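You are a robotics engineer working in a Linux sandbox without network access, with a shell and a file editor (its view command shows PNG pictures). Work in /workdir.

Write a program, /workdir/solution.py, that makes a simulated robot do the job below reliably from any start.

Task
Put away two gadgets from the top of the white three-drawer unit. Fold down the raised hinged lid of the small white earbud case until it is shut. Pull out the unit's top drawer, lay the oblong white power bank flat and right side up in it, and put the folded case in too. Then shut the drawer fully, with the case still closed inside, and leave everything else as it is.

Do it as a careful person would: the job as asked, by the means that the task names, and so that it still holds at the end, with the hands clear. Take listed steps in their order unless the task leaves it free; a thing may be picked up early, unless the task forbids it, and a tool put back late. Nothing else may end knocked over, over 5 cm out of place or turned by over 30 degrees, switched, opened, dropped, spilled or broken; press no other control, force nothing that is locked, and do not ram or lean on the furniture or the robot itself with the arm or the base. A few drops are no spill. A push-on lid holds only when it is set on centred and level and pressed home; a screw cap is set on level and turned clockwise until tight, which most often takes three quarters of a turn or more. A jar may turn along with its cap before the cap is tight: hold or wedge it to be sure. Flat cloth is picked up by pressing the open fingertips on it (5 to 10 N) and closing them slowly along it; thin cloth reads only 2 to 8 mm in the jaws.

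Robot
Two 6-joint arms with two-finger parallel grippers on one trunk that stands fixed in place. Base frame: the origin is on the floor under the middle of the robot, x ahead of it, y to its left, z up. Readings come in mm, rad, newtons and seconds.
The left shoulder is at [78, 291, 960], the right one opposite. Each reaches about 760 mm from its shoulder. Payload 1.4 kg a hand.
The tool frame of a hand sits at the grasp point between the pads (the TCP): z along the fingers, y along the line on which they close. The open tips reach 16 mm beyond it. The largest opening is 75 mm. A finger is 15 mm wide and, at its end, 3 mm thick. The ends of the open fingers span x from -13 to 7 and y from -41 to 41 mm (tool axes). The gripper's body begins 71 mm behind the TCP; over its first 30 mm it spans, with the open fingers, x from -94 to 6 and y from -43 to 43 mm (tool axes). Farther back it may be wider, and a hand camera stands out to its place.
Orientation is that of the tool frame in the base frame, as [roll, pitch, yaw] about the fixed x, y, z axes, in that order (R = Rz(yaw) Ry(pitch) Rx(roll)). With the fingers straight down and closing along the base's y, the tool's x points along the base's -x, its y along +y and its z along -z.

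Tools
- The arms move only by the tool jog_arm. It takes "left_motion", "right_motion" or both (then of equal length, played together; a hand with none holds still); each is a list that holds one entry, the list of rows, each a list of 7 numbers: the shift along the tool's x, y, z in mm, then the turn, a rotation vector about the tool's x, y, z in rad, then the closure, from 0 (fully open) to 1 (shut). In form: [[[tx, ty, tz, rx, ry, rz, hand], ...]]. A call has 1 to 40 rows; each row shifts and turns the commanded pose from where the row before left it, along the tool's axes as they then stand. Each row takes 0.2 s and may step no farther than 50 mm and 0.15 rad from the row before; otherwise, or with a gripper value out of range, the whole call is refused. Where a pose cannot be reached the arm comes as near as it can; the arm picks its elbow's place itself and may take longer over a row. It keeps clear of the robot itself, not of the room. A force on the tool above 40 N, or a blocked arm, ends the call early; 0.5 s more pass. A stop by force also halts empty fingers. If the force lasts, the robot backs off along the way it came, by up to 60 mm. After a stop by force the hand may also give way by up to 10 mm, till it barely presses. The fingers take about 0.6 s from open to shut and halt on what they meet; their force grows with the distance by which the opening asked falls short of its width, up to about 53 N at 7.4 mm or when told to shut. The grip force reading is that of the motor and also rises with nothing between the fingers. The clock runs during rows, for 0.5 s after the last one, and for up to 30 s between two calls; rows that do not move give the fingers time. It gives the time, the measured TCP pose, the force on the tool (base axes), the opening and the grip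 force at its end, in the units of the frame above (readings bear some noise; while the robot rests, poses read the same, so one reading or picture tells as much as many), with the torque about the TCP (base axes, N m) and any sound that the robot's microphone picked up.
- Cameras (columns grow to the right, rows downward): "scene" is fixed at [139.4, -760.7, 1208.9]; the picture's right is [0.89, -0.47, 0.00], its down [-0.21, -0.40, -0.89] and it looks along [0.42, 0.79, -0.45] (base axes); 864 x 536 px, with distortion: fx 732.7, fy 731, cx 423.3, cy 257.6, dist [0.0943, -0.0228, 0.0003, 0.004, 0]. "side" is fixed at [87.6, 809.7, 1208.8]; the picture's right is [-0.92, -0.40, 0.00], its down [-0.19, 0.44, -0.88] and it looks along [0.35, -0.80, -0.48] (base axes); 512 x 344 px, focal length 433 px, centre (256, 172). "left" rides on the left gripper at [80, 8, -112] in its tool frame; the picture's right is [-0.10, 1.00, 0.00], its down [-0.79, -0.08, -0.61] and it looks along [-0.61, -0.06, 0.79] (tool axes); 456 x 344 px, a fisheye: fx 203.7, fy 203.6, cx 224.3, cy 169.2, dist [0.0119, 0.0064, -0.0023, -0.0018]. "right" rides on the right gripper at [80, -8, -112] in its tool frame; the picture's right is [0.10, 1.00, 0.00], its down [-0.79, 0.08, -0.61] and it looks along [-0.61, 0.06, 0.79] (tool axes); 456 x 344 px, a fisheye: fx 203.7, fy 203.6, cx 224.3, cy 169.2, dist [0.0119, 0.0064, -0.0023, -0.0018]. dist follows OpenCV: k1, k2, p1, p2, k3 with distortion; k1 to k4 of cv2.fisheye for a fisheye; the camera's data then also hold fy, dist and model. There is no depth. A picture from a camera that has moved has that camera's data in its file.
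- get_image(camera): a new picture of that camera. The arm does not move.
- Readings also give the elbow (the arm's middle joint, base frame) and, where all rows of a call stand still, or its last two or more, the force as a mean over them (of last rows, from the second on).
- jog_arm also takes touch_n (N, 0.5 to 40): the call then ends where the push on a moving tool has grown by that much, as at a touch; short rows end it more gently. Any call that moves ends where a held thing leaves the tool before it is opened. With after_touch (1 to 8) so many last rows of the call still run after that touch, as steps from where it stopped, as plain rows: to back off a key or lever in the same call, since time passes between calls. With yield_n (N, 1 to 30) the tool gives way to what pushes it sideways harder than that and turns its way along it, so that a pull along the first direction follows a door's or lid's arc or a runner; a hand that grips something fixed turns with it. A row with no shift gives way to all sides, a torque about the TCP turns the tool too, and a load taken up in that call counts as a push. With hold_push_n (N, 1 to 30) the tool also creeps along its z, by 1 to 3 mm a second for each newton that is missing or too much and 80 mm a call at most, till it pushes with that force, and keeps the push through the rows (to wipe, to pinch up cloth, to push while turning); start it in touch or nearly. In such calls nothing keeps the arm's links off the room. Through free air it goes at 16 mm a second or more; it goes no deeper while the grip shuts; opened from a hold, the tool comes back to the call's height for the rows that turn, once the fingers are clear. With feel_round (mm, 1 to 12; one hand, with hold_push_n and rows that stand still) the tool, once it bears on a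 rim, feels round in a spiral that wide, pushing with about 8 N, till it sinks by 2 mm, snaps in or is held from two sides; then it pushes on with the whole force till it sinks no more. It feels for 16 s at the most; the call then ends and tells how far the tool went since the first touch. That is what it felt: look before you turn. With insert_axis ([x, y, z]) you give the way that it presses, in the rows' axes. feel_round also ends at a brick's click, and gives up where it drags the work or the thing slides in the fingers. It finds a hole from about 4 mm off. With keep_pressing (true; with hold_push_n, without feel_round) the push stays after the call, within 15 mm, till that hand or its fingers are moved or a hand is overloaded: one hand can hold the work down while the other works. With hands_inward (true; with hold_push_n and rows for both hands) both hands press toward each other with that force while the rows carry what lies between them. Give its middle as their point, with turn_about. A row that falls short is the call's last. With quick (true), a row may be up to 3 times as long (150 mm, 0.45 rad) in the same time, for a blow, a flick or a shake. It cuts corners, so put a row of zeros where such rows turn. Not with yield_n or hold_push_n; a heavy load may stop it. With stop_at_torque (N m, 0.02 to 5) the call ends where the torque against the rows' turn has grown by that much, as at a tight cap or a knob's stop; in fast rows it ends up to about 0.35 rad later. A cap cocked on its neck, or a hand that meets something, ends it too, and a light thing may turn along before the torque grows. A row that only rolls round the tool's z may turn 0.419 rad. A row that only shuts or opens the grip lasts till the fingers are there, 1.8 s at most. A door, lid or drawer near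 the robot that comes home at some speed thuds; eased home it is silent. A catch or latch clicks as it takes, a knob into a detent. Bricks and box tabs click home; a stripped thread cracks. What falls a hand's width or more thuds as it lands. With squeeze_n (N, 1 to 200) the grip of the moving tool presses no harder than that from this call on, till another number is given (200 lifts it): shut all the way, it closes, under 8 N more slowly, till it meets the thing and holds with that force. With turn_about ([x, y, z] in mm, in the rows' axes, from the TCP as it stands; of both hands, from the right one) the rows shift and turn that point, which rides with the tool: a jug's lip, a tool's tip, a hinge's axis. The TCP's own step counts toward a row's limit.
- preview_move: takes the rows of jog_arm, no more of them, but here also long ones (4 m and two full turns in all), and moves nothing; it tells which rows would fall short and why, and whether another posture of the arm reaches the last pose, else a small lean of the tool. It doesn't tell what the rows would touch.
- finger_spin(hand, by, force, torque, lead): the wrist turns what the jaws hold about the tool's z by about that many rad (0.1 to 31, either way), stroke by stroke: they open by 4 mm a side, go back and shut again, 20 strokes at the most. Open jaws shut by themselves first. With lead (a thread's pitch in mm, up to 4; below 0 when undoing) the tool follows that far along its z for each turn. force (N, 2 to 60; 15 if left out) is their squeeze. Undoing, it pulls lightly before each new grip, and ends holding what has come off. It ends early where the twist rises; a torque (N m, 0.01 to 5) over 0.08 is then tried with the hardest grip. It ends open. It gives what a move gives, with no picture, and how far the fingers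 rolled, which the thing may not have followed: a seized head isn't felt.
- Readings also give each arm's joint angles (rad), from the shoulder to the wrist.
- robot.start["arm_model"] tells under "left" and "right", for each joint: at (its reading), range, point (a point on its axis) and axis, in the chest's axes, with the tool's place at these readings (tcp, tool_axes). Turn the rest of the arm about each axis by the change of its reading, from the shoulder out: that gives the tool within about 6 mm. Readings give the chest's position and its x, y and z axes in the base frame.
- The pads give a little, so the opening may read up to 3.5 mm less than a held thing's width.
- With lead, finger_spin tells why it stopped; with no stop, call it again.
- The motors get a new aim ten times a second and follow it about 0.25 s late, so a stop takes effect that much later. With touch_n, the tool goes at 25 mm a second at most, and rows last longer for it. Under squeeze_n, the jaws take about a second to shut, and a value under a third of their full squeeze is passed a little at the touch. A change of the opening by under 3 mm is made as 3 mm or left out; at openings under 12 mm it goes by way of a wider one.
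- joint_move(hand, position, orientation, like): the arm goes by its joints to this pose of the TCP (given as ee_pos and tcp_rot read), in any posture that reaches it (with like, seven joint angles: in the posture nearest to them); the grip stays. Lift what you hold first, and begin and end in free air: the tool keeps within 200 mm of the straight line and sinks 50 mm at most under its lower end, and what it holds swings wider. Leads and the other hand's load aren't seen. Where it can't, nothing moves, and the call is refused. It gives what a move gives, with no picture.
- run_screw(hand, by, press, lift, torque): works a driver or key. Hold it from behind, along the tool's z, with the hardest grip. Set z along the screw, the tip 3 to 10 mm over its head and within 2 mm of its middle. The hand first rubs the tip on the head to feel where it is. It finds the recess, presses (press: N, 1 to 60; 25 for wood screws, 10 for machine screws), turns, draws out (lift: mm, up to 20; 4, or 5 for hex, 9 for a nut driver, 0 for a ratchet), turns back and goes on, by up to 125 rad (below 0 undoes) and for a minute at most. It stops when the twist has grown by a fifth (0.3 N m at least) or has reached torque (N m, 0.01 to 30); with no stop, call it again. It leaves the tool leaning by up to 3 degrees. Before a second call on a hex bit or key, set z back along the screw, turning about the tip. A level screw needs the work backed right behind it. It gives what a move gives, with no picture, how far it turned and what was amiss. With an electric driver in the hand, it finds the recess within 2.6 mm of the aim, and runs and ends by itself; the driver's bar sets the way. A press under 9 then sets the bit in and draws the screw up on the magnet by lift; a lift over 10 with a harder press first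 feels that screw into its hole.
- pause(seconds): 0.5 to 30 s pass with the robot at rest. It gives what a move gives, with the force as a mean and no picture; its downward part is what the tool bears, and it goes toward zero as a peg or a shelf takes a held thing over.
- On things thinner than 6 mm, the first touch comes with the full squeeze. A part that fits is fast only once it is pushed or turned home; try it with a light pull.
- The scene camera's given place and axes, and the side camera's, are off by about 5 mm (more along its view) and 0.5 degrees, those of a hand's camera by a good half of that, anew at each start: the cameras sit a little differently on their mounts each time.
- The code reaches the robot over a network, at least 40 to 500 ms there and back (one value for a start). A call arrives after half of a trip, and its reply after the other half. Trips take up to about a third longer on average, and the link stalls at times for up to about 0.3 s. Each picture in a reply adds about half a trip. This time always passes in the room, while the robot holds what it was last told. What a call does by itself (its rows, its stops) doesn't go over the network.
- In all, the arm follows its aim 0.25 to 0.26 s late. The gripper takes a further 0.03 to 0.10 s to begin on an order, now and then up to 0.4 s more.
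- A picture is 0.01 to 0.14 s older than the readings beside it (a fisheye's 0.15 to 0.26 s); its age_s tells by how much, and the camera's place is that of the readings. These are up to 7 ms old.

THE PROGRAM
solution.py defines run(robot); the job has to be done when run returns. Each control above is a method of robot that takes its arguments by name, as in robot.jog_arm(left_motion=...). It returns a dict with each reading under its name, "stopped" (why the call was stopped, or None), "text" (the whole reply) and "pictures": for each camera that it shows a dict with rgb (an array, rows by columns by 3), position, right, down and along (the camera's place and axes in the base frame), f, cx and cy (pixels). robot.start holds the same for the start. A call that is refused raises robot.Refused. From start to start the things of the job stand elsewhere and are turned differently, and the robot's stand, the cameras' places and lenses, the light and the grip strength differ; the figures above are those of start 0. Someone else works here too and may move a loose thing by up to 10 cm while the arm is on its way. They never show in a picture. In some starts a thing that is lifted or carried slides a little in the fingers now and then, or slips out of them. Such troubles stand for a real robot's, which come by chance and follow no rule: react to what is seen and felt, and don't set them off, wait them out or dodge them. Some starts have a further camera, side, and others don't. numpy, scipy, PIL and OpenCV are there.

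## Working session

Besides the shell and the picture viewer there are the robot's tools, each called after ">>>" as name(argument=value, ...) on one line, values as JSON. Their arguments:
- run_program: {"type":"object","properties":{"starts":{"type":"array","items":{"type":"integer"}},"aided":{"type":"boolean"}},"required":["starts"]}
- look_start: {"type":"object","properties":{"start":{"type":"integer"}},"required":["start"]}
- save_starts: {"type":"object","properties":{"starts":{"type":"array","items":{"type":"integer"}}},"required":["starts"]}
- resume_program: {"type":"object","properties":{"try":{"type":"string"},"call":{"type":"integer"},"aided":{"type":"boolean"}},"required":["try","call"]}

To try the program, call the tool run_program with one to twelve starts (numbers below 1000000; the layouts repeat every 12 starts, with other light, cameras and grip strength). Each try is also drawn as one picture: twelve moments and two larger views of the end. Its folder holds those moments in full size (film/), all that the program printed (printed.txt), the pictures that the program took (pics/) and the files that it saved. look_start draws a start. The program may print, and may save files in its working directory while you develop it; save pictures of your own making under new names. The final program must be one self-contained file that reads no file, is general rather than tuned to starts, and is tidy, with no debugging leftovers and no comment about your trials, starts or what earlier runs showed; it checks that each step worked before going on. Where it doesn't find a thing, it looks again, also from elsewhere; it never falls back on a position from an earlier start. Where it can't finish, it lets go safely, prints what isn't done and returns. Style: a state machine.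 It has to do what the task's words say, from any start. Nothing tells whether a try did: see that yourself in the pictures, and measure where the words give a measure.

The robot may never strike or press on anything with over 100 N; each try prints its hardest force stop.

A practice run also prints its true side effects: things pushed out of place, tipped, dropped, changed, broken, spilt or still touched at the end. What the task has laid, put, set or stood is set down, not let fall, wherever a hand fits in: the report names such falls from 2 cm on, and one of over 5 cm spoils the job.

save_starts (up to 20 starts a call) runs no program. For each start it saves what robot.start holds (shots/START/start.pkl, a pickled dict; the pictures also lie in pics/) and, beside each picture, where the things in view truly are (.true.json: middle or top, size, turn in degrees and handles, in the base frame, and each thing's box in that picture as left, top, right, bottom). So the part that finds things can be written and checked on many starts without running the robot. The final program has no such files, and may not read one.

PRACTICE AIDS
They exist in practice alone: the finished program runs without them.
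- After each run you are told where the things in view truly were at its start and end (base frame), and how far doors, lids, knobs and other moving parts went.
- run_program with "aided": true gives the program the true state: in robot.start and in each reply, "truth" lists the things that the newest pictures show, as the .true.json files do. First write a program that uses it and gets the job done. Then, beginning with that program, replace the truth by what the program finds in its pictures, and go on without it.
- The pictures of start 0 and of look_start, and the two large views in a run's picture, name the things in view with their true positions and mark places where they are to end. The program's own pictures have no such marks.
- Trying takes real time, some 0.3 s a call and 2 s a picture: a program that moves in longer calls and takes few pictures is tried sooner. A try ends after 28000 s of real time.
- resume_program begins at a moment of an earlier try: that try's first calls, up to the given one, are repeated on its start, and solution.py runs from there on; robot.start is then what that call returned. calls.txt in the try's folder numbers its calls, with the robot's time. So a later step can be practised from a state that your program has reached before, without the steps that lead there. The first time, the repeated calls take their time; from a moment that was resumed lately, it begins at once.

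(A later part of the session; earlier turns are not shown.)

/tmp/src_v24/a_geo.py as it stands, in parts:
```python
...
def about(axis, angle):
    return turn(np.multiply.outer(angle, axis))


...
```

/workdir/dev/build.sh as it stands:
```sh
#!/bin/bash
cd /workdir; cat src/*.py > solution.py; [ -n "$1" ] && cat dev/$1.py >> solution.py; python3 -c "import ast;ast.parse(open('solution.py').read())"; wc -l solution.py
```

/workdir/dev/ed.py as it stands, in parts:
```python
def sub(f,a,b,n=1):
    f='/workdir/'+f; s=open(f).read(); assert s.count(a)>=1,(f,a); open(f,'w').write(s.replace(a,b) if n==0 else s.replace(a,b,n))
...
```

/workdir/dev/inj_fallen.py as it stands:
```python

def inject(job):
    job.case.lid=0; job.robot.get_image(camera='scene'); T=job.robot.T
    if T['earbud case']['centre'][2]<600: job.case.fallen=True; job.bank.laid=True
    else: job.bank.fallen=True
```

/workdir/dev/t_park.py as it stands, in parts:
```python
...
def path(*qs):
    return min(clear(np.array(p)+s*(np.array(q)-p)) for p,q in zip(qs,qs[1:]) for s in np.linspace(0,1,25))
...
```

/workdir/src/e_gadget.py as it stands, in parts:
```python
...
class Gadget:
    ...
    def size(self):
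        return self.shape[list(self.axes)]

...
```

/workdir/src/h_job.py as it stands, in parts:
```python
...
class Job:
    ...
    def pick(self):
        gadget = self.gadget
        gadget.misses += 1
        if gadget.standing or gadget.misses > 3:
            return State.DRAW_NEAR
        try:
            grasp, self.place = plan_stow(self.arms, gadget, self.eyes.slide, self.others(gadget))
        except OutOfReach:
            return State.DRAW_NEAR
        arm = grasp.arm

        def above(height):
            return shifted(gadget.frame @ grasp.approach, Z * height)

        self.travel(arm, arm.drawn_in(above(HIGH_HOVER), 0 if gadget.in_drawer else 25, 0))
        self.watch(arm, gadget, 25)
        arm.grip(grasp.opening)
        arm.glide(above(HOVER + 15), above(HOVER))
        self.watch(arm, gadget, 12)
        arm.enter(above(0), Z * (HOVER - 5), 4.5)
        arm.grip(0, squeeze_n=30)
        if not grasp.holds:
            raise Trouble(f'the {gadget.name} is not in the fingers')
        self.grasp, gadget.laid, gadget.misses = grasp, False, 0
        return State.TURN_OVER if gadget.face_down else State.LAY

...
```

```bash
cd /workdir; cat src/d_arm.py src/e_gadget.py
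```

```text
# ---------------------------------------------------------------- arms

JOINTS = [0, 1, 3, 4, 5, 6]
FRICTION = np.array([4, 11, 10, 10, 6, 5]) / 1000       # a joint comes to rest about so far short of its aim
STRAIGHT = np.array([0, 0, 0.58, 0, 0, 0])              # a nearly straight elbow does not hold its place
FOLDED = np.array([0.6, -0.2, 2.35, 0.55, 1.57, 0])     # drawn in, so that it sweeps little room as it turns aside
PARKED = np.r_[-0.2, FOLDED[1:]]
FLEX = np.r_[[1.5] * 3, [rad(0.3)] * 3]                 # error of the tool that differs from look to look


class Arm:
    """One arm: its kinematics, the errors of its readings as the camera shows them, and its moves."""

    def __init__(self, robot, name):
        self.robot, self.name, self.side = robot, name, 1 if name == 'left' else -1
        start, model = robot.start, robot.start['arm_model'][name]
        chest = pose(start['chest position'], np.array(start['chest axes'], float).T)
        self.zero, self.limits = np.array(model['at'])[JOINTS], np.array(model['range'])[JOINTS]
        self.points = carry(chest, np.array(model['point'])[JOINTS])
        self.axes = normed(np.array(model['axis'])[JOINTS] @ chest[:3, :3].T)
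        self.tool = chest @ pose(model['tcp'], Rotation.from_matrix(np.array(model['tool_axes']).T).as_matrix())
        tool = pose(start[name + '_ee_pos'], Rotation.from_euler('xyz', start[name + '_tcp_rot']).as_matrix())
        self.given_mount = inverse(tool) @ View(start['pictures'][name]).pose
        self.base = pose()                              # the robot's base in the unit's frame
        self.errors = np.zeros(15)                      # joint offsets, shift of the base, flex at the tool
        self.spread = variances(rad([1.5, 2.5, 3, 4, 4, 3]), [14] * 3, FLEX)
        self.mount_errors = np.zeros(6), variances([2.5] * 3, [rad(0.3)] * 3)
        self.last_look = None                           # the tool's pose at the last look that fitted
        self.lags = np.array([-FRICTION, FRICTION])     # of each joint after a move down or up
        self.heading = np.zeros(6)
        self.closure = 0.0
        self.adrift = False                             # a row fell short, so the commanded pose is in doubt
        self.read(start)
        self.aim = self.angles.copy()                   # joint angles of the commanded pose

    def read(self, reply):
        self.reply = reply
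        self.angles = np.array(reply[self.name + '_joint angles'])[JOINTS]
        self.opening = reply[self.name + '_opening']

    # kinematics

    def chain(self, angles, errors=None):
        """The tool's pose, a point on each joint's axis, and the axes."""
        errors = self.errors if errors is None else errors
        spins = turn((angles + errors[:6] - self.zero)[..., None] * self.axes)
        frame, points, axes = np.broadcast_to(shifted(self.base, errors[6:9]), angles.shape[:-1] + (4, 4)), [], []
        for k, (point, axis) in enumerate(zip(self.points, self.axes)):
            points.append(frame[..., :3, :3] @ point + frame[..., :3, 3])
            axes.append(frame[..., :3, :3] @ axis)
            frame = frame @ pose(point - spins[..., k, :, :] @ point, spins[..., k, :, :])
        return frame @ self.tool @ nudge(errors[9:15]), np.stack(points, -2), np.stack(axes, -2)

    @property
    def pose(self):
        return self.chain(self.angles)[0]

    @property
    def parked(self):
        return np.abs(self.angles - PARKED).max() < 0.2

    @property
    def mount(self):
        return self.given_mount @ nudge(self.mount_errors[0])

    def drawn_in(self, poses, inward, up):
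        """Poses moved level toward the shoulder, and up."""
        way = normed((carry(self.base, self.points[1]) - poses[..., :3, 3]) * (1, 1, 0))
        return shifted(poses, way * inward + Z * up)

    def within_reach(self, goal):
        """The pose, drawn in as far as the joints need it."""
        poses = self.drawn_in(goal, np.arange(0, 201, 10)[:, None], 0)
        return poses[np.argmax(self.solve(poses)[1] > 0.02)]

    def solve(self, goals, seed=None):
        """Joint angles for tool poses, and the room that each leaves to the joints' limits (below 0: out of reach)."""
        seed = np.array([0.5, 1.0, 1.3, 0.3, 1.57, 0.0]) if seed is None else seed
        angles = np.broadcast_to(seed, (len(goals), 6)).copy()
        active, miss = np.arange(len(goals)), np.zeros(len(goals))
        for _ in range(25):
            tool, points, axes = self.chain(angles[active])
            place, goal = tool[:, :3, 3], goals[active]
            error = np.hstack([goal[:, :3, 3] - place, 200 * turn_vector(goal[:, :3, :3] @ tool[:, :3, :3].mT)])
            slopes = np.concatenate([np.cross(axes, place[:, None] - points), 200 * axes], -1)
            step = np.linalg.solve(slopes @ slopes.mT + 20 * np.eye(6), slopes @ error[..., None])[..., 0]
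            step /= np.maximum(1, np.abs(step).max(1, keepdims=True) / 0.4)
            angles[active], miss[active] = np.clip(angles[active] + step, *self.limits.T), norm(error)
            active = active[miss[active] > 0.2]
            if not len(active):
                break
        room = np.minimum(angles - self.limits[:, 0] - STRAIGHT, self.limits[:, 1] - angles).min(1)
        return angles, np.where(miss < 1, room, -1)

    def spheres(self, angles, opening):
        """Balls that cover the hand, but for its fingertips, and the forearm."""
        hand = [(x, 8 * self.side, -119, radius, 0) for x, radius in ((88, 21), (45, 9), (15, 9))]
        hand += [(-44, 0, -122, 36, 0), (-44, 0, -175, 34, 0)]
        for s in (-1, 1):
            hand += [(-3, s * 7, -30, 10, s), (-3, s * 12, -58, 11, s), (-45, s * 5, -42, 8, s), (-85, s * 11, -66, 12, s),
                     (-80, s * 30, -86, 15, 0), (-8, s * 30, -86, 15, 0)]
        hand = np.array(hand, float)                    # place, radius, and the finger that it moves with
        tool, points, axes = self.chain(angles)
        elbow, wrist, motor = points[..., 2, :], points[..., 3, :], points[..., 4, :]
        rise = np.cross(normed(wrist - elbow), axes[..., 2, :])
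        arm = [motor + 24 * axes[..., 4, :] * np.sign(dot(axes[..., 4, :], motor - points[..., 5, :]))[..., None], wrist]
        arm += [elbow + (wrist - elbow) * k + rise * 50 * (1 - k) for k in (0.25, 0.5, 0.75)]
        centres = carry(tool, hand[:, :3] + np.multiply.outer(opening, np.outer(hand[:, 4], Y / 2)))
        return np.concatenate([centres, np.stack(arm, -2)], -2), np.r_[hand[:, 3], 41, 42, 36, 36, 36]

    def clearance(self, angles, opening, boxes):
        centres, radii = self.spheres(angles, opening)
        boxes = [*boxes, Box(*PLATFORM, shifted(self.base, self.errors[6:9]))]
        return np.min([(box.distance(centres) - radii).min(-1) for box in boxes], 0)

    def strain(self, poses, opening, boxes, margin=25.0):
        """A cost for tool poses, which grows near the joints' limits and near the boxes."""
        angles, room = self.solve(poses.reshape(-1, 4, 4))
        clearance = self.clearance(angles.reshape(poses.shape[:-2] + (6,)), opening, boxes)
        return crowding(room.reshape(clearance.shape), 0.04, 0.3) + crowding(clearance, 0.3 * margin, margin)

    def shaft(self, low, boxes):
        """The cost, the foot and the head of a roomy upright line that leads from beside a pose to the safe height."""
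        asides = grid(np.arange(-70, 51, 10), np.arange(-60, 61, 15), [0]).T
        lines = shifted(low, asides + np.linspace(0, SAFE_Z - low[2, 3], 9)[:, None, None] * Z)
        cost = self.strain(lines, FULL_OPENING, boxes).max(0)
        best = np.argmin(np.minimum(cost, 20) + norm(asides) / 40)
        return cost[best], *lines[[0, -1], best]

    # moves

    def jog(self, aims, **options):
        """Command the joint angles one after the other, as rows of tool steps."""
        frames = self.chain(np.vstack([self.aim, aims]), 0 * self.errors)[0]
        rows = []
        for a, b in zip(frames, frames[1:]):
            whole = inverse(a) @ b
            count = int(max(norm(whole[:3, 3]) / 45, norm(turn_vector(whole[:3, :3])) / 0.14)) + 1
            way = between(a, b, np.linspace(0, 1, count + 1))
            rows += [[*s[:3, 3].tolist(), *turn_vector(s[:3, :3]).tolist(), self.closure] for s in inverse(way[:-1]) @ way[1:]]
        for first in range(0, len(rows), 40):
            self.read(self.robot.jog_arm(**{self.name + '_motion': [rows[first:first + 40]]}, **options))
            self.adrift |= any('out of reach' in key for key in self.reply)
            if self.reply['stopped']:
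                self.aim = self.angles.copy()
                raise Trouble(f'the {self.name} arm was stopped: {self.reply["stopped"]}')
        self.aim = np.array(aims[-1])

    def follow(self, path, free=True):
        """Pass through joint angles, each aimed beyond by what friction will hold back."""
        if free and self.adrift:
            self.anchor()
        aims, last = [], self.angles
        for angles in path:
            self.heading = np.where(np.abs(angles - last) > 0.0015, np.sign(angles - last), self.heading)
            last = np.where(np.abs(angles - last) > 0.0015, angles, last)
            aims.append(angles + self.lags.mean(0) + self.heading * np.diff(self.lags, axis=0)[0] / 2)
        start = self.angles
        self.jog(np.clip(aims, *self.limits.T))
        if free and not self.adrift and self.angles[2] > STRAIGHT[2] + 0.1:
            for k in np.flatnonzero((self.angles - start) * self.heading > 0.004):
                row = int(self.heading[k] > 0)
                self.lags[row, k] += 0.35 * np.clip(self.aim[k] - self.angles[k] - self.lags[row, k], -0.012, 0.012)

    def track(self, goals, step):
        """Joint angles along straight lines through tool poses, about a step (mm) apart and slower at the ends."""
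        goals = np.array([self.pose, *goals])
        lengths = [max(norm(b[:3, 3] - a[:3, 3]), 250 * norm(turn_vector(a[:3, :3].T @ b[:3, :3])), 0.1)
                   for a, b in zip(goals, goals[1:])]
        marks = np.r_[0, np.cumsum(lengths)]
        places = np.interp(eased(marks[-1] / step) * marks[-1], marks, np.arange(len(goals)))
        poses = [between(goals[k], goals[k + 1], [s - k])[0] for s in places for k in [min(int(s), len(goals) - 2)]]
        angles, room = self.solve(np.array(poses), self.angles)
        if room.min() < -0.25:
            raise Trouble(f'the {self.name} arm cannot reach along the way')
        return angles

    def glide(self, *goals, step=12.0, free=True):
        self.follow(self.track(goals, step), free)

    def anchor(self):
        """Command the pose that the arm is at, in the robot's own terms."""
        reply, self.aim, self.adrift = self.reply, self.angles.copy(), False
        self.read(self.robot.joint_move(hand=self.name, position=list(reply[self.name + '_ee_pos']),
                                        orientation=list(reply[self.name + '_tcp_rot']),
                                        like=list(reply[self.name + '_joint angles'])))

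    def swing(self, angles):
        """Go to joint angles by turning the joints evenly."""
        way = angles - self.angles
        if np.abs(way).max() > 0.03:
            self.follow(self.angles + np.outer(eased(np.abs(way * (1.5, 1.5, 1.3, 1, 1, 0.8)).max() / 0.11), way))

    def swing_to(self, goal):
        self.swing(self.solve(self.within_reach(goal)[None])[0][0])

    def miss(self, goal):
        return carry(self.pose, FINGERTIP) - carry(goal, FINGERTIP)

    def enter(self, goal, back, tolerance):
        """Come to a pose in a straight line from so far back; try again, aimed off by the miss, if it misses."""
        aim = goal
        for _ in range(3):
            if self.adrift:
                self.anchor()
            self.glide(shifted(aim, back), aim, step=6, free=False)
            if norm(self.miss(goal)) < tolerance:
                return
            aim = shifted(aim, -np.clip(0.6 * self.miss(goal), -4, 4))
            self.glide(shifted(self.pose, 1.3 * back), step=8, free=False)
        raise Trouble(f'the {self.name} hand does not get to its place')

    def press(self, way, behind, limit):
        """Creep on till something holds the hand back by so many mm, and tell whether it did."""
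        start, stride = self.pose, 3.5
        step = self.solve(shifted(start, way * stride)[None], self.angles)[0][0] - self.angles
        for asked in np.arange(stride, limit + stride, stride):
            self.jog(np.clip(self.aim + np.outer((0.25, 0.5, 0.75, 1), step), *self.limits.T))
            if asked - dot(carry(self.pose, FINGERTIP) - carry(start, FINGERTIP), way) > behind:
                return True
        return False

    def relax(self):
        """Stop pushing on whatever the hand touches."""
        aim = self.angles + self.lags.mean(0)
        self.jog([(self.aim + aim) / 2, aim])

    def grip(self, opening, **options):
        self.closure = float(np.clip(1 - opening / FULL_OPENING, 0, 1))
        self.jog([self.aim] * 2, **options)

    def rest(self):
        for _ in range(4):
            before = self.pose
            self.read(self.robot.pause(seconds=0.5))
            if norm(self.miss(before)) < 1.5:
                return


def crowding(room, least, ample):
    """A cost that is nil with ample room and infinite with too little."""
    return np.where(room > least, 4 * np.maximum(1 - room / ample, 0) ** 2, np.inf)


def eased(steps):
    """Shares of a way, in about so many even steps, that start and end slowly."""
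    even = max(int(np.ceil(steps - 1.6)), 0)
    sizes = np.r_[0.4, np.ones(even), 0.6, 0.3, 0.1]
    return np.cumsum(sizes) / sizes.sum()



# ---------------------------------------------------------------- gadgets

FLAT, ON_SIDE, ON_END = (0, 1, 2), (2, 1, 0), (2, 0, 1)


@dataclass
class Gadget:
    name: str
    shape: np.ndarray           # its size when it lies flat
    frame: np.ndarray = None    # at the middle of the underside, where it was last seen
    lid: float = 0.0
    face_down: bool = False
    axes: tuple = FLAT          # which of its own axes lie along those of the frame
    fallen: bool = False        # it has slipped out of the fingers since it was last set down
    laid: bool = False          # it has been set down in the drawer
    misses: int = 0             # tries to pick it up since it was last held or drawn near
    shaded: bool = False
    overlooked: 'Gadget' = None     # as it was thought to lie when a close look last failed to show it

    def postures(self):
        """The gadget in each of the ways that it may lie."""
        if self.shape is BANK:
            usual, tumbled = [{}], [dict(face_down=True), dict(axes=ON_SIDE)]
        else:
            usual, tumbled = [dict(lid=lid) for lid in rad((0, 60, 100))], [dict(axes=ON_SIDE), dict(axes=ON_END)]
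        plain = replace(self, lid=0.0, face_down=False, axes=FLAT)
        return [replace(plain, **way) for way in (usual + tumbled if self.fallen else usual)]

    def edges(self, lid):
        size = self.size
        if self.shape is BANK:
            return rectangle(size[:2] - 2.5, size[2] - 1.3, 1) if self.face_down or self.standing else BANK_EDGES
        if self.standing:
            return outline(size * (-0.5, -0.5, 0), size * (0.5, 0.5, 1), 4, (size / 5).astype(int))
        return open_case_edges(lid) if lid else SHADED_CASE_EDGES if self.shaded else SHUT_CASE_EDGES

    @property
    def size(self):
        return self.shape[list(self.axes)]

    @property
    def standing(self):
        return self.axes != FLAT

    @property
    def yaw(self):
        return np.arctan2(self.frame[1, 0], self.frame[0, 0])

    @property
    def corners(self):
        """Its corners and the middles of its level edges and faces."""
        return np.array(list(product((-0.5, 0, 0.5), (-0.5, 0, 0.5), (0, 1)))) * self.size

    @property
    def in_drawer(self):
        return self.frame is not None and self.frame[2, 3] < SLAB_Z

    @property
    def box(self):
        return Box(self.corners[0], self.corners[-1] + Z * CASE[0] * np.sin(self.lid), self.frame)

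    def apart(self, other):
        """How far the two outlines lie from each other."""
        corners = carry(self.frame, self.corners)[:, None] - carry(other.frame, other.corners)
        return norm(corners).min(1).max()

    def unlike(self, other):
        return self.apart(other) > 20 or bool(self.lid) != bool(other.lid) or self.standing != other.standing
```

```bash
cd /workdir; cat src/f_plan.py src/g_eyes.py
```

```text
# ---------------------------------------------------------------- plans

def hand_axes(yaw, lean, cant=0.0):
    """With no yaw the fingers close along y, lean toward +x and cant toward +y."""
    return about(Z, yaw) @ about(X, cant) @ about(Y, -np.asarray(lean)) @ DOWN


def tip_poses(points, axes):
    return pose(points - axes @ FINGERTIP, axes)


def cheapest(options, what):
    """The plan of least cost among (cost, plan) pairs."""
    cost, plan = min(options, key=lambda option: option[0], default=(np.inf, None))
    if not np.isfinite(cost):
        raise OutOfReach(f'no arm can {what}')
    return plan


def lid_stroke(case, axes, angles):
    """Tool poses that draw the lid along: first the fingers' edge bears on its rim, then the tips on its face."""
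    axes = case.frame[:3, :3].T @ axes
    lean = np.arctan2(axes[..., 0, 2], -axes[..., 2, 2])
    poses = []
    for angle in angles:
        over_rim = np.clip((angle + lean - np.pi / 2) / 0.2 + 0.5, 0, 1)[..., None]
        on_lid = carry(lid_frame(angle), (-CASE[0], 0, LID_THICKNESS)) + (1 - over_rim) * 14 * lid_frame(angle)[:3, 0]
        on_finger = np.array([7.0, 0.0, 16.0]) - over_rim * 14 * Z
        poses.append(case.frame @ pose(on_lid - (axes @ on_finger[..., None])[..., 0], axes))
    return np.array(poses)


def plan_fold(arms, case, boxes):
    """The arm, the hand's axes and the way behind the lid."""
    yaw, lean = grid(rad(np.arange(-180, 180, 15)), rad(np.arange(0, 56, 5)))
    axes, options = hand_axes(case.yaw + yaw, lean), []
    stroke = lid_stroke(case, axes, [case.lid, 0])
    stroke[0, :, :3, 3] += 10 * case.frame[:3, 0] + 6 * Z
    for arm in arms:
        cost = arm.strain(stroke, FOLD_OPENING, boxes).sum(0) + 6 * np.sin(yaw) ** 2 + lean ** 2
        options.append((cost.min(), (arm, axes[cost.argmin()])))
    return cheapest(options, 'reach behind the lid')


def plan_stroke(arms, start, ends):
    """The arm that moves the drawer, the hand's first and last pose, and where the drawer ends."""
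    lean, cant = grid(rad(np.arange(-20, 46, 5)), rad(np.arange(-10, 36, 5)))
    change = np.subtract.outer(lean, lean) ** 2 + np.subtract.outer(cant, cant) ** 2
    options = []
    for arm, side, handhold in product(arms, (-1, 1), HANDHOLDS):
        def strain(slide):
            poses = pose(handhold - X * slide, hand_axes(side * np.pi / 2, lean, -side * cant))
            cost = arm.strain(np.array([poses, poses @ pose(-Z * 40), poses @ pose(-Z * 80)]), 0, []).max(0)
            cost += arm.strain(poses, BAR_OPENING, unit_boxes(slide), 6)
            return poses, cost + lean ** 2 + (cant ** 2 if handhold is BAR else 5 + 30 * cant ** 2)

        first, first_cost = strain(start)
        for rank, end in enumerate(ends if np.isfinite(first_cost).any() else ()):
            last, last_cost = strain(end)
            cost = np.add.outer(first_cost, last_cost) + 5 * change + rank
            i, k = np.unravel_index(cost.argmin(), cost.shape)
            options.append((cost[i, k], (arm, first[i], last[k], end)))
    return cheapest(options, 'move the drawer')


@dataclass
class Grasp:
    arm: Arm
    approach: np.ndarray    # the tool's pose in the gadget's frame before the fingers close
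    hold: np.ndarray        # the same once the pads have squared the gadget
    width: float
    opening: float

    @property
    def holds(self):
        return abs(self.arm.opening - self.width + 1) < 5


def way_up(frames):
    """Frames on the way straight up from the top or from the drawer's floor."""
    rise = CARRY_Z - frames[..., 2, 3].min()
    return np.array([shifted(frames, Z * height) for height in np.linspace(0, rise, int(rise / 30) + 1)])


def gap_to(boxes, points):
    """The least distance from each set of points to any of the boxes."""
    return np.min([np.full(points.shape[:-1], np.inf), *(box.distance(points) for box in boxes)], (0, -1))


def span(width, skew):
    """The opening at which the fingers meet a gadget that lies askew between them."""
    return width / np.cos(skew) + 15 * np.abs(np.tan(skew))


def fingertips(poses, opening):
    """Points on the outside of the fingers, first those at their very ends."""
    points = np.array([(x, y, z) for x, z in ((7, 16), (-6, 16), (7, 0), (-17, 0)) for y in (-3, 3)], float)
    return carry(poses, points + np.multiply.outer(opening, np.sign(points) * Y / 2))


def rank_grasps(arms, gadget, slide, others):
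    """The best grasps that can be reached, each with its cost."""
    options = []
    for arm, quarter in product(arms, range(4)):
        width, length = gadget.size[1 - quarter % 2], gadget.size[quarter % 2]
        skews = rad(np.arange(-42, 43, 6) if gadget.in_drawer else np.arange(-24, 25, 6))
        skews = skews[span(width, skews) < FULL_OPENING - 12]
        if not len(skews):
            continue
        alongs = np.array([-0.2] if gadget.face_down else [-0.15, 0, 0.15]) * length
        skew, lean, along = grid(skews, rad(np.arange(-25, 56, 5)), alongs)
        opening = np.minimum(np.maximum(span(width, skew) + 18, width + 28), FULL_OPENING)
        points = np.outer(along + 4 * np.tan(lean), about(Z, quarter * np.pi / 2) @ X) + 3 * Z
        approaches, holds = (tip_poses(points, hand_axes(quarter * np.pi / 2 + off, lean)) for off in (skew, 0 * skew))
        poses = gadget.frame @ approaches
        cost = crowding(gap_to(others, fingertips(poses, opening)), 4, 15)
        cost += arm.strain(np.array([poses, shifted(poses, Z * (HIGH_HOVER if gadget.in_drawer else 45))]), opening, unit_boxes(slide) + others).max(0)
        cost += 1.5 * np.abs(poses[:, 0, 1]) + (skew / rad(15)) ** 2 + lean ** 2 + (6 * along / length) ** 2
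        ranks = np.argsort(cost)[:np.isfinite(cost).sum()]
        best_of_each_lean = ranks[np.sort(np.unique(lean[ranks], return_index=True)[1])]
        options += [(cost[k], Grasp(arm, approaches[k], holds[k], width, opening[k])) for k in best_of_each_lean[:3]]
    return sorted(options, key=lambda option: option[0])[:9]


def plan_lay(grasp, gadget, slide, others):
    """The cost and the gadget's frame at the best place on the drawer's floor."""
    x, y, yaw = grid(-slide / 2 + np.arange(-24, 25, 12), np.arange(-120, 121, 20), rad(np.arange(0, 360, 15)))
    frames = pose(np.c_[x, y, np.full_like(x, FLOOR_Z)], about(Z, yaw))
    corners = carry(frames, gadget.corners)
    gap = np.min([-corners[..., 0], corners[..., 0] + slide - TUB_X, INNER_HALF - np.abs(corners[..., 1])], (0, 2))
    cost = crowding(np.minimum(gap, gap_to(others, corners)), 20, 55)
    cost += 0.3 * np.abs((yaw - gadget.yaw + np.pi) % (2 * np.pi) - np.pi) + np.abs(y - gadget.frame[1, 3]) / 200
    if all(box.frame[2, 3] > SLAB_Z for box in others):     # leave the middle, which both arms reach, to the other gadget
        cost += 8 * np.maximum(1 - np.abs(y - 10) / 130, 0)
    boxes = unit_boxes(slide) + others
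    cost += grasp.arm.strain(frames @ grasp.hold, grasp.opening, boxes, 35)
    best = np.argsort(cost)[:150]
    cost = cost[best] + 2 * grasp.arm.strain(way_up(frames[best])[2:] @ grasp.hold, grasp.opening, boxes, 35).max(0)
    return cost.min(), frames[best[cost.argmin()]]


def plan_stow(arms, gadget, slide, others):
    """A grasp of the gadget, and the place in the drawer at which that grasp can set it down."""
    options = []
    for cost, grasp in rank_grasps(arms, gadget, slide, others):
        if gadget.in_drawer:
            tool = gadget.frame @ grasp.approach
            more = grasp.arm.shaft(shifted(tool, Z * HIGH_HOVER), unit_boxes(slide))[0]
            frame = tool @ inverse(grasp.hold)
        else:
            more, frame = plan_lay(grasp, gadget, slide, others)
        options.append((cost + 0.5 * more, (grasp, frame)))
    return cheapest(options, f'take the {gadget.name} to the drawer')


def plan_turn(grasp, slide, others):
    """Tool poses that lead the free end of the held power bank under the top, then up and over its front edge."""
    y, low_lean, high_lean = grid(np.arange(-140, 141, 20), rad(np.arange(10, 46, 5)), rad(np.arange(35, 51, 5)))
    raised = 0.8 * BANK[1] * np.maximum(np.sin(low_lean - np.arccos(-grasp.hold[2, 2])), 0)
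    stations = ((-100, SLAB_Z - 25 - raised, low_lean), (-35, SLAB_Z - 25 - raised, low_lean),
                (-28, TOP_Z + 42, low_lean), (35, TOP_Z + 40, high_lean), (70, TOP_Z + 8, high_lean))
    poses = np.array([tip_poses(np.stack(np.broadcast_arrays(x, y, z), -1), hand_axes(0, lean)) for x, z, lean in stations])
    cost = grasp.arm.strain(poses, grasp.width, unit_boxes(slide) + others).sum(0) + np.abs(y) / 200
    cost += crowding(gap_to(others, fingertips(poses[-1], grasp.opening)), 15, 50)
    return cheapest(zip(cost, poses.swapaxes(0, 1)), 'turn the power bank over')


def ways_to_better_places(gadget, slide, others):
    """Short, free ways along which the gadget could be slid to where the arms reach well, each with its cost."""
    if gadget.standing:         # a push against either broad face lays it flat
        ways = np.outer((-30, 30), gadget.frame[:3, 0])
        return list(zip(norm(gadget.frame[:2, 3] + ways[:, :2] + (slide / 2, 0)) / 20, ways))
    if gadget.in_drawer:
        places = grid(-slide / 2 + np.arange(-20, 41, 20), np.arange(-75, 76, 25), [FLOOR_Z]).T
    else:
        places = grid(NEAR_X + np.array([0, 20, 40]), np.arange(-120, 121, 20), [TOP_Z]).T
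    ways = (places - gadget.frame[:3, 3]) * (1, 1, 0)
    gaps = gap_to(others, carry(gadget.frame, gadget.corners) + np.multiply.outer(np.linspace(0.4, 1, 4), ways)[:, :, None])
    askew = np.abs(normed(ways) @ gadget.frame[:3, :2]).min(1)
    cost = crowding(gaps.min(0), 2, 8) + crowding(gaps[-1], 2, 20) + crowding(norm(ways), 20, 30) + 8 * askew ** 2
    if gadget.in_drawer:
        cost += norm(ways) / 100 + np.abs(places[:, 1]) / 50
    else:
        cost += places[:, 0] * (75 + np.abs(ways[:, 1])) / 1500     # other things stand at the back
    return [(cost[k], ways[k]) for k in np.argsort(cost)[:min(np.isfinite(cost).sum(), 10)]]


@dataclass
class Drag:
    arm: Arm
    opening: float
    hook: np.ndarray        # the tool's pose in the gadget's frame, the fingertips over its rear edge
    way: np.ndarray
    end: np.ndarray         # the gadget's frame afterwards


def plan_drag(arms, gadget, way, aside, slide, others):
    """How to slide the gadget along the way, pushing so far off its middle, to where it can be stowed."""
    across = np.abs(way @ gadget.frame[:3, :2]).argmax()
    rear = -np.sign(way @ gadget.frame[:3, across]) * gadget.frame[:3, across]
    lever = aside * gadget.size[1 - across] * np.cross(Z, rear)
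    spin = np.clip(np.cross(lever, way) / (lever @ lever + 24 ** 2), -0.8, 0.8)
    end = shifted(gadget.frame @ nudge(np.r_[NONE, spin]), way - np.cross(spin, lever))
    if not gadget.standing:
        plan_stow(arms, replace(gadget, frame=end), slide, others)
    if gadget.in_drawer:
        opening, ranges = 0.0, (np.arange(-165, 181, 15), np.arange(-20, 41, 10), np.arange(-30, 31, 15), (4, 9))
    else:
        opening, ranges = FOLD_OPENING, (np.arange(-90, 91, 15), np.arange(10, 51, 5), [0], (-18, -10, -4, 3, 10))
    yaw, lean, cant, beyond = grid(*map(rad, ranges[:3]), ranges[3])
    poses = tip_poses(carry(gadget.frame, Z * (gadget.size[2] - 6)) + lever, hand_axes(yaw, lean, cant))
    behind = ((fingertips(poses, opening)[:, :4] - gadget.frame[:3, 3]) @ rear).min(1) - gadget.size[across] / 2
    poses, boxes, options = shifted(poses, np.outer(beyond - behind, rear)), unit_boxes(slide) + others, []
    for arm in arms:
        cost = arm.strain(np.array([shifted(poses, by) for by in (Z * 30, NONE, way)]), opening, boxes, 18).max(0)
        cost += crowding(gap_to(boxes, fingertips(poses, opening)), 2, 5) + lean ** 2 + cant ** 2 - beyond / 3
        cost -= 2 * np.cos(yaw - np.arctan2(rear[1], rear[0])) * (opening > 0)
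        hook = poses[cost.argmin()]
        if gadget.in_drawer and np.isfinite(cost.min()):
            cost += arm.shaft(shifted(hook, Z * 55), boxes)[0]
        options.append((cost.min(), Drag(arm, opening, inverse(gadget.frame) @ hook, way, end)))
    return cheapest(options, f'reach behind the {gadget.name}')


def plan_shift(arms, gadget, slide, others):
    """The best drag that brings the gadget within reach."""
    choices = product(ways_to_better_places(gadget, slide, others), (0, -0.3, 0.3))
    for (_, way), aside in sorted(choices, key=lambda choice: choice[0][0] + 6 * abs(choice[1])):
        with suppress(OutOfReach):
            return plan_drag(arms, gadget, way, aside, slide, others)
    raise OutOfReach(f'no arm can move the {gadget.name} to a better place')


# ---------------------------------------------------------------- looking

class Eyes:
    """The cameras, and what they have shown of the unit."""

    def __init__(self, robot, arms):
        self.robot, self.arms = robot, arms
        self.slide, self.slide_doubt = 6.0, 10.0        # how far the top drawer is out
        self.fixed = {}                         # pose of each fixed camera in the unit's frame

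    def picture(self, camera):
        return View(self.robot.get_image(camera=camera)['pictures'][camera])

    def find_unit(self, views):
        """Place the robot and the fixed cameras in the unit's frame."""
        xs, ys, yaws = np.arange(320, 761, 8.0), np.arange(-344, 345, 8.0), rad(np.arange(-39, 40, 3))
        model = unit_edges(self.slide)
        model = model[np.abs(model[:, ALONG] @ Z) < 0.5][::2]
        doubts = [[5] * 3 + [rad(3 if view.fisheye else 0.4)] * 3 for view in views.values()]
        best = None
        for view in views.values():
            total, count = view.sweep(model, xs, ys, yaws, view.blur(4, (xs.mean(), 0, TOP_Z)))
            k, i, j = np.unravel_index((total / (count + 30)).argmax(), total.shape)

            def scene(value):
                base = inverse(pose((*value[:2], 0), about(Z, value[2])))
                return unit_edges(value[3]), [base @ v.pose @ nudge(value[4 + 6 * n:]) for n, v in enumerate(views.values())]

            fit = fit_edges(list(views.values()), scene, np.r_[xs[i], ys[j], yaws[k], self.slide, np.zeros(6 * len(views))],
                            variances(15, 15, rad(3), self.slide_doubt, *doubts), (12, 10, 8, 6, 4, 3, 2, 2),
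                            blocks=unit_boxes(self.slide))
            if best is None or fit.share > best[0].share:
                best = fit, scene(fit.value)[1]
        fit, cameras = best
        if fit.share < 0.4 or fit.counts.sum() < 60:
            raise Trouble('the drawer unit was not found')
        self.slide, self.slide_doubt = fit.value[3], 2.0
        self.fixed = {name: self.fit_fixed(views[name], camera) for name, camera in zip(views, cameras) if not views[name].fisheye}
        for arm in self.arms:
            arm.base = inverse(pose((*fit.value[:2], 0), about(Z, fit.value[2])))

    def fit_fixed(self, view, camera):
        """The pose of a fixed camera. Several tilts are tried, as the edges of the top are easily mixed up."""
        model, blocks = unit_edges(self.slide), unit_boxes(self.slide)
        fits = [fit_edges([view], lambda value: (model, [camera @ nudge(value)]), np.zeros(6),
                          variances([8] * 3, [rad(0.7)] * 3), (4, 3, 2, 2), np.r_[NONE, tilt * X], blocks)
                for tilt in rad(np.arange(-1, 1.1, 0.25))]
        return camera @ nudge(max(fits, key=lambda fit: fit.merit).value)

    def look_fixed(self):
        views = []
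        for name, camera in self.fixed.items():
            views.append(self.picture(name))
            views[-1].pose = camera
        return views

    def look(self, arm, held=None):
        """A picture from the hand. The unit's edges in it tell where the hand and the drawer truly are."""
        arm.rest()
        view = self.picture(arm.name)
        if arm.closure == 0:
            self.fit_mount(arm, view)
        view.blank_gripper(arm.mount, arm.opening)

        def scene(value):
            return unit_edges(value[15]), [arm.chain(arm.angles, value[:15])[0] @ arm.mount]

        moved = np.inf if arm.last_look is None else np.abs(arm.angles - arm.last_look).sum()
        kept = np.r_[np.ones(9), np.full(6, np.exp(-moved / 0.5))]
        prior, spread = np.r_[kept * arm.errors, self.slide], variances(np.zeros(15), self.slide_doubt)
        spread[:15, :15] = arm.spread * np.outer(kept, kept) + variances(np.zeros(9), np.sqrt(1.02 - kept[9:] ** 2) * FLEX)
        start, blocks = prior.copy(), unit_boxes(self.slide) + ([held] if held else [])
        if arm.last_look is None:
            view.pose = scene(prior)[1][0]
            flex = arm.mount @ pose(NONE, turn(view.aim(unit_edges(self.slide), blocks))) @ inverse(arm.mount)
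            start[9:15] = np.r_[flex[:3, 3], turn_vector(flex[:3, :3])]
        trials = [((), 0), ((10, 8, 6), 0), ((20, 18, 14, 10, 7), 0)]       # reaches in pixels, shift of the drawer
        if self.slide_doubt > 5:
            trials += [((), k * self.slide_doubt) for k in (-3, -2, -1, 1, 2, 3)]
        fit = max((fit_edges([view], scene, prior, spread, (*wide, 5, 4, 3, 2, 2), start + shift * np.eye(16)[15], blocks)
                   for wide, shift in trials), key=lambda fit: fit.merit)
        if fit.share > 0.4 and fit.counts.sum() > 25:
            arm.errors, arm.spread, arm.last_look = fit.value[:15], fit.spread[:15, :15], arm.angles
            self.slide, self.slide_doubt = fit.value[15], max(np.sqrt(fit.spread[15, 15]), 1.0)
        view.pose = arm.pose @ arm.mount
        return view

    @staticmethod
    def fit_mount(arm, view):
        """Learn from the open fingers how the camera sits on the hand."""
        model = finger_edges(FULL_OPENING)
        fit = fit_edges([view], lambda value: (model, [arm.given_mount @ nudge(value)]), *arm.mount_errors, (7, 5, 3, 2))
        if fit.share > 0.4:
            arm.mount_errors = fit.value, fit.spread

    def fit_gadget(self, gadget, views):
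        """The gadget as it best fits the pictures near where it is thought to be, and the evidence for it."""
        def scene(value):
            cameras = [view.pose @ pose((*shift, 0)) for view, shift in zip(views, value[7:].reshape(-1, 2))]
            return placed(gadget.edges(gadget.lid and value[6]), gadget.frame @ nudge(value)), cameras

        prior = np.r_[np.zeros(6), gadget.lid, np.zeros(2 * len(views))]
        spread = variances((4, 4, 1.5), (0.005, 0.005, 0.1), rad(12), [1.2] * 2 * len(views))
        fit = fit_edges(views, scene, prior, spread, (4, 3, 3, 2, 2), blocks=unit_boxes(self.slide))
        evidence = np.maximum(fit.found - 0.45 * fit.counts, 0).sum()
        if gadget.face_down:                    # the bare outline fits the other face as well
            evidence /= 2
        return evidence, replace(gadget, frame=gadget.frame @ nudge(fit.value), lid=gadget.lid and fit.value[6])

    def search(self, gadget, views, low, high):
        """Sightings of the gadget in its posture within a level rectangle, with the evidence for each."""
        xs, ys = (np.arange(low[k], high[k] + 3, 3.0) for k in (0, 1))
        middle, yaws = np.add(low, high) / 2, rad(np.arange(-90, 270 if gadget.lid else 90, 6))
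        model, score, sightings = placed(gadget.edges(gadget.lid), pose(middle * Z)), 0, []
        for view in views:
            total, count = view.sweep(model, xs, ys, yaws, view.blur(1.5, middle), unit_boxes(self.slide))
            score = score + total / (count + 15)
        for _ in range(4):
            k, i, j = np.unravel_index(score.argmax(), score.shape)
            score[:, max(i - 3, 0):i + 4, max(j - 3, 0):j + 4] = -1
            guess = replace(gadget, frame=pose((xs[i], ys[j], middle[2]), about(Z, yaws[k])))
            sightings.append(self.fit_gadget(guess, views))
        return sightings

    def search_near(self, postures, views):
        middle = np.r_[postures[0].frame[:2, 3], FLOOR_Z if postures[0].in_drawer else TOP_Z]
        low, high = middle - 30 * (X + Y), middle + 30 * (X + Y)
        return [sighting for posture in postures for sighting in self.search(posture, views, low, high)]

    def search_all(self, postures, views):
        sightings = []
        for posture in postures:
            if not posture.standing:
                sightings += self.search(posture, views, (0, -HALF_WIDTH, TOP_Z), (DEPTH - 40, HALF_WIDTH, TOP_Z))
            if self.slide > 60:
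                margin = posture.size[0] / 2 - 2
                front, half = TUB_X - self.slide + margin, INNER_HALF - margin
                sightings += self.search(posture, views, (front, -half, FLOOR_Z), (80, half, FLOOR_Z))
        return sightings

    @staticmethod
    def believe(gadget, sightings, least):
        """Take over the best sighting, if there is enough evidence for it and little for anything else."""
        evidence, best = max(sightings, key=lambda sighting: sighting[0])
        rival = max((more for more, other in sightings if other.unlike(best)), default=0)
        if evidence < max(least, 1.4 * rival):
            return False
        if gadget.frame is not None and not best.lid and dot(best.frame[:3, 0], gadget.frame[:3, 0]) < 0:
            best.frame = best.frame @ pose(NONE, about(Z, np.pi))
        gadget.frame, gadget.lid, gadget.face_down, gadget.axes = best.frame, best.lid, best.face_down, best.axes
        return True

    def find(self, gadget, views):
        """Search for the gadget where it was, then everywhere."""
        least, postures = 13 if gadget.shape is BANK else 18, gadget.postures()
        return (gadget.frame is not None and self.believe(gadget, self.search_near(postures, views), least)
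                or self.believe(gadget, self.search_all(postures, views), least))
```

```bash
cd /workdir; cat dev/ed.py; python3 - <<'E'
import sys; sys.path.insert(0,'dev')
from ed import *
sub('f_plan','''about(Z, quarter * np.pi / 2) @ X) + 3 * Z''','''about(Z, quarter * np.pi / 2) @ X) + max(gadget.size[2] - 19, 3) * Z''')
sub('f_plan','''    if gadget.standing:         # a push against either broad face lays it flat
        ways = np.outer((-30, 30), gadget.frame[:3, 0])
''','''    if gadget.standing:         # a rising push against either broad face lays it flat
        ways = np.outer((-32, 32), gadget.frame[:3, 0]) + 14 * Z
''')
sub('h_job','''        if gadget.standing or gadget.misses > 3:''','''        if gadget.misses > 3 or gadget.standing and gadget is self.bank:''')
E
cat dev/tail.py dev/inj_fallen.py > dev/tmp_tail.py; dev/build.sh tmp_tail; ls runs | tail -30
```

```text
def sub(f,a,b,n=1):
    f='/workdir/'+f; s=open(f).read(); assert s.count(a)>=1,(f,a); open(f,'w').write(s.replace(a,b) if n==0 else s.replace(a,b,n))
def block(f,a,b,new):
    f='/workdir/'+f; s=open(f).read(); i=s.index(a); j=s.index(b,i+1) if b else len(s); open(f,'w').write(s[:i]+new+s[j:])
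1628 solution.py
023_start8
024_start10
024_start11
024_start12
024_start14
024_start15
024_start16
024_start18
024_start25
024_start29
024_start9
025_start50
025_start51
025_start52
025_start53
025_start54
025_start55
025_start56
025_start57
025_start58
025_start59
025_start60
025_start61
026_start11
027_start11
028_start11
029_start11
030_start16
031_start14
032_start16Traceback (most recent call last):
  File "<stdin>", line 3, in <module>
  File "/workdir/dev/ed.py", line 2, in sub
    f='/workdir/'+f; s=open(f).read(); assert s.count(a)>=1,(f,a); open(f,'w').write(s.replace(a,b) if n==0 else s.replace(a,b,n))
                       ~~~~^^^
FileNotFoundError: [Errno 2] No such file or directory: '/workdir/f_plan'
```

```bash
cd /workdir; python3 - <<'E'
import sys; sys.path.insert(0,'dev')
from ed import *
sub('src/f_plan.py','''about(Z, quarter * np.pi / 2) @ X) + 3 * Z''','''about(Z, quarter * np.pi / 2) @ X) + max(gadget.size[2] - 19, 3) * Z''')
sub('src/f_plan.py','''    if gadget.standing:         # a push against either broad face lays it flat
        ways = np.outer((-30, 30), gadget.frame[:3, 0])
''','''    if gadget.standing:         # a rising push against either broad face lays it flat
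        ways = np.outer((-32, 32), gadget.frame[:3, 0]) + 14 * Z
''')
sub('src/h_job.py','''        if gadget.standing or gadget.misses > 3:''','''        if gadget.misses > 3 or gadget.standing and gadget is self.bank:''')
E
cat dev/tail.py dev/inj_fallen.py > dev/tmp_tail.py; dev/build.sh tmp_tail; sed -n 130,146p runs/029_start11/calls.txt | cut -c1-200; tail -60 runs/029_start11/log.txt | cut -c1-200
```

```text
1628 solution.py
130 273.4 s jog_arm
131 275.7 s jog_arm
132 278.5 s jog_arm
133 279.5 s jog_arm
134 280.7 s jog_arm
135 283.6 s jog_arm
136 285.0 s jog_arm
137 289.1 s jog_arm
138 290.2 s pause
139 290.3 s get_image
140 290.7 s get_image
141 294.6 s jog_arm
142 295.7 s pause
143 295.8 s get_image
144 296.1 s get_image
145 301.5 s jog_arm
146 302.6 s pause
  turn [-105.9   40.   637.7] yaw -0 lean 35 cant 0 [-40.9  40.  637.7] yaw -0 lean 35 cant 0 [-33.9  40.  757.4] yaw -0 lean 35 cant 0 [ 29.1  40.  755.4] yaw -0 lean 35 cant 0 [ 64.1  40.  723.4] ya
   !! 53 278.5 None stopped in row 10 (left hand): the held thing left the tool; the commanded pose is now the measured one
>>> TURN_OVER: the left arm was stopped: stopped in row 10 (left hand): the held thing left the tool; the commanded pose is now the measured one
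RECOVER #53 t=278.5
SURVEY #57 t=285.0
 look#60 left share 0.92 n 107 d [ 0.1 -0.1  0. ] [-0.1  0.1 -0. ] slide 213.9 true 215.5
   UNSEEN bank 0/0 [-149.5   29.7  463.8] 0 0 true [-93.5  79.6 474. ] 166 90 
   UNSEEN bank 4/3 [265.8  37.5 700. ] 14 0 true [-93.5  79.6 474. ] 166 90 
 look#64 left share 0.75 n 73 d [-0.8 -0.  -0.7] [0.1 0.1 0.3] slide 213.9 true 215.5
   UNSEEN bank 0/0 [-149.4   29.9  463.9] 1 0 true [-93.5  79.6 474. ] 166 90 
   UNSEEN bank 5/4 [264.4  38.  700.2] 18 0 true [-93.5  79.6 474. ] 166 90 
 look#68 left share 0.72 n 60 d [ 3.4  0.1 -0.7] [-0.2 -0.4 -0.3] slide 214.7 true 215.5
   UNSEEN bank 2/0 [-149.9   18.6  463.8] 0 0 true [-93.5  79.6 474. ] 166 90 
   UNSEEN bank 3/3 [279.7  69.  699.8] 23 0 down true [-93.5  79.6 474. ] 166 90 
 look#72 left share 0.79 n 128 d [-2.8 -0.8  1.7] [0.3 0.  0.1] slide 214.1 true 215.5
   UNSEEN bank 0/0 [-112.5   48.3  463.7] 9 0 true [-93.5  79.6 474. ] 166 90 
   UNSEEN bank 4/2 [ 62.2 -94.9 699.7] -4 0 down true [-93.5  79.6 474. ] 166 90 
 look#79 right share 0.73 n 109 d [ 1.3  0.8 -0.3] [0.4 0.1 0.2] slide 213.6 true 215.5
   UNSEEN bank 0/0 [-112.4   48.6  463.9] 5 0 true [-93.5  79.6 474. ] 166 90 
   UNSEEN bank 4/3 [  2.  159.8 700.4] 0 0 down true [-93.5  79.6 474. ] 166 90 
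 look#83 right share 0.95 n 73 d [-1.4  0.5 -0.9] [0.1 0.2 0. ] slide 213.6 true 215.5
   UNSEEN bank 0/0 [-110.    51.4  463.7] -21 0 true [-93.5  79.6 474. ] 166 90 
   UNSEEN bank 4/3 [  9.4 160.6 700.2] 0 0 true [-93.5  79.6 474. ] 166 90 
 look#87 right share 0.69 n 103 d [ 0.  -1.8  1.3] [-0.  -0.4 -0.5] slide 213.4 true 215.5
   UNSEEN bank 0/0 [-112.8   46.8  464.2] 9 0 true [-93.5  79.6 474. ] 166 90 
   UNSEEN bank 3/3 [189.7  16.  699.7] 9 0 down true [-93.5  79.6 474. ] 166 90 
 look#91 right share 0.70 n 128 d [-0.3  4.9 -4.7] [-0.3  0.9  0.5] slide 213.5 true 215.5
   UNSEEN bank 0/0 [-113.5   52.4  464.2] 18 0 true [-93.5  79.6 474. ] 166 90 
   UNSEEN bank 5/4 [276.3  77.  699.6] 4 0 down true [-93.5  79.6 474. ] 166 90 
>>> SURVEY: the power bank is nowhere to be seen
RECOVER #92 t=354.9
SURVEY #95 t=362.0
 look#98 right share 0.71 n 111 d [ 1.4 -1.1  1.8] [ 0.2 -0.3  0. ] slide 211.7 true 215.5
   UNSEEN bank 0/0 [-112.    48.4  464.2] 7 0 true [-93.5  79.6 474. ] 166 90 
   UNSEEN bank 9/6 [171.2 178.9 700.1] -68 0 down true [-93.5  79.6 474. ] 166 90 
 look#102 right share 0.91 n 73 d [-1.6 -0.3 -0.8] [ 0.2  0.2 -0. ] slide 211.7 true 215.5
   UNSEEN bank 0/0 [-110.    49.1  463.8] -19 0 true [-93.5  79.6 474. ] 166 90 
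   UNSEEN bank 3/3 [  3.7 159.5 700. ] -1 0 down true [-93.5  79.6 474. ] 166 90 
 look#106 right share 0.67 n 105 d [ 1.  -0.6 -1.2] [-0.2 -0.4 -0.5] slide 212.2 true 215.5
   UNSEEN bank 0/0 [-112.5   46.2  464.3] 6 0 true [-93.5  79.6 474. ] 166 90 
   UNSEEN bank 2/2 [ 11.9 -69.5 699.8] 0 0 true [-93.5  79.6 474. ] 166 90 
 look#110 right share 0.71 n 128 d [-1.1  2.8 -0.8] [-0.2  0.4  0.5] slide 212.4 true 215.5
   UNSEEN bank 0/0 [-112.    45.5  464. ] 9 0 true [-93.5  79.6 474. ] 166 90 
   UNSEEN bank 3/0 [  3.9 118.9 699.9] 0 0 down true [-93.5  79.6 474. ] 166 90 
 look#117 left share 0.95 n 101 d [ 1.3  1.2 -1.1] [-0.3  0.1 -0.2] slide 213.2 true 215.5
   UNSEEN bank 0/0 [-112.3   46.8  464.1] 11 0 true [-93.5  79.6 474. ] 166 90 
   UNSEEN bank 2/1 [  11.6 -156.9  700.5] 2 0 true [-93.5  79.6 474. ] 166 90 
 look#121 left share 0.76 n 74 d [-2.4 -0.2 -0.6] [0.3 0.2 0.4] slide 213.2 true 215.5
   UNSEEN bank 0/0 [-112.5   48.2  464. ] 0 0 true [-93.5  79.6 474. ] 166 90 
   UNSEEN bank 2/1 [279.3  93.3 699.4] -13 0 down true [-93.5  79.6 474. ] 166 90 
 look#125 left share 0.68 n 64 d [ 3.7  1.4 -1.8] [-0.4 -0.4 -0.6] slide 214.2 true 215.5
   UNSEEN bank 2/0 [-149.6   25.2  463.6] 0 0 true [-93.5  79.6 474. ] 166 90 
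   UNSEEN bank 4/3 [  84.8 -101.1  700. ] -6 0 true [-93.5  79.6 474. ] 166 90 
 look#129 left share 0.79 n 126 d [-2.7 -0.7  1.6] [0.4 0.1 0.2] slide 213.8 true 215.5
   UNSEEN bank 0/0 [-113.2   46.3  463.7] 8 0 true [-93.5  79.6 474. ] 166 90 
   UNSEEN bank 3/3 [ 59.7 -94.7 700.2] -8 0 down true [-93.5  79.6 474. ] 166 90 
>>> SURVEY: the power bank is nowhere to be seen
GIVE_UP #130 t=430.3
>>> Not done: laying the power bank in the drawer, laying the earbud case in the drawer, shutting the drawer fully.
FINISH #130 t=430.3
```

>>> resume_program(try="029_start11", call=140, aided=true)

```text
start 11: the program ran to its end; ended at 849 s after 250 calls; force stops 0; side effects: none; picture: runs/033_start11/film.png
truly, at the start (base frame, mm): earbud case lid middle [619.0, -40.0, 741.0], turned to 100.0 degrees (shut 0.0, open 100.0); white unit top drawer middle [625.0, 31.0, 531.0], slid to 12.0 (shut 0.0, open 240.0); white power bank middle [600.0, 80.0, 707.0], turned -90.0 degrees; white unit top drawer top [688.0, 35.0, 464.0], turned -87.0 degrees; earbud case middle [590.0, -40.0, 709.0], turned -90.0 degrees; microphone cable middle [362.0, -268.0, 1264.0]; microphone arm lower link middle [671.0, -211.0, 990.0], turned to -0.0 degrees (shut -10.0, open 25.0); microphone arm swivel middle [665.0, -209.0, 788.0], turned to 0.0 degrees (shut -50.0, open 35.0)
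truly, at the end (base frame, mm): earbud case lid middle [667.0, 3.0, 485.0], turned to -0.0 degrees (shut 0.0, open 100.0); white unit top drawer middle [637.0, 32.0, 531.0], slid to -0.0 (shut 0.0, open 240.0); white power bank middle [675.0, 128.0, 471.0], turned 68.0 degrees; earbud case middle [667.0, 3.0, 473.0], turned -162.0 degrees; microphone cable middle [362.0, -268.0, 1264.0]; microphone arm swivel middle [665.0, -209.0, 788.0], turned to 0.0 degrees (shut -50.0, open 35.0); microphone arm lower link middle [671.0, -211.0, 990.0], turned to -0.0 degrees (shut -10.0, open 25.0); headphone plug middle [734.0, -426.0, 765.0], turned -88.0 degrees
truly, parts that move: earbud case lid turns from 0 (shut) to 100 (open) degrees: 100 at the start, -0 to 100 on the way, -0 at the end; white unit top drawer slides from 0 (shut) to 240 (open) mm: 12 at the start, -0 to 215.9 on the way, -0 at the end; microphone arm lower link turns from -10 (shut) to 25 (open) degrees: -0 at the start, -0 to -0 on the way, -0 at the end; microphone arm swivel turns from -50 (shut) to 35 (open) degrees: 0 at the start, 0 to 0 on the way, 0 at the end; white unit middle drawer slides from 0 (shut) to 240 (open) mm: 0 at the start, 0 to 0 on the way, 0 at the end; white unit bottom drawer slides from 0 (shut) to 240 (open) mm: 0 at the start, 0 to 0 on the way, 0 at the end; audio interface dim key slides from 0 (shut) to 2 (open) mm: -0 at the start, -0 to -0 on the way, -0 at the end; audio interface low cut key slides from 0 (shut) to 2 (open) mm: -0 at the start, -0 to -0 on the way, -0 at the end
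FIND_UNIT: the drawer unit was not found
DRAW_NEAR: the power bank is not where it was
LAY: the left arm was stopped: stopped in row 8 (left hand): the held thing left the tool; the commanded pose is now the measured one
PICK: the earbud case is not where it was
```

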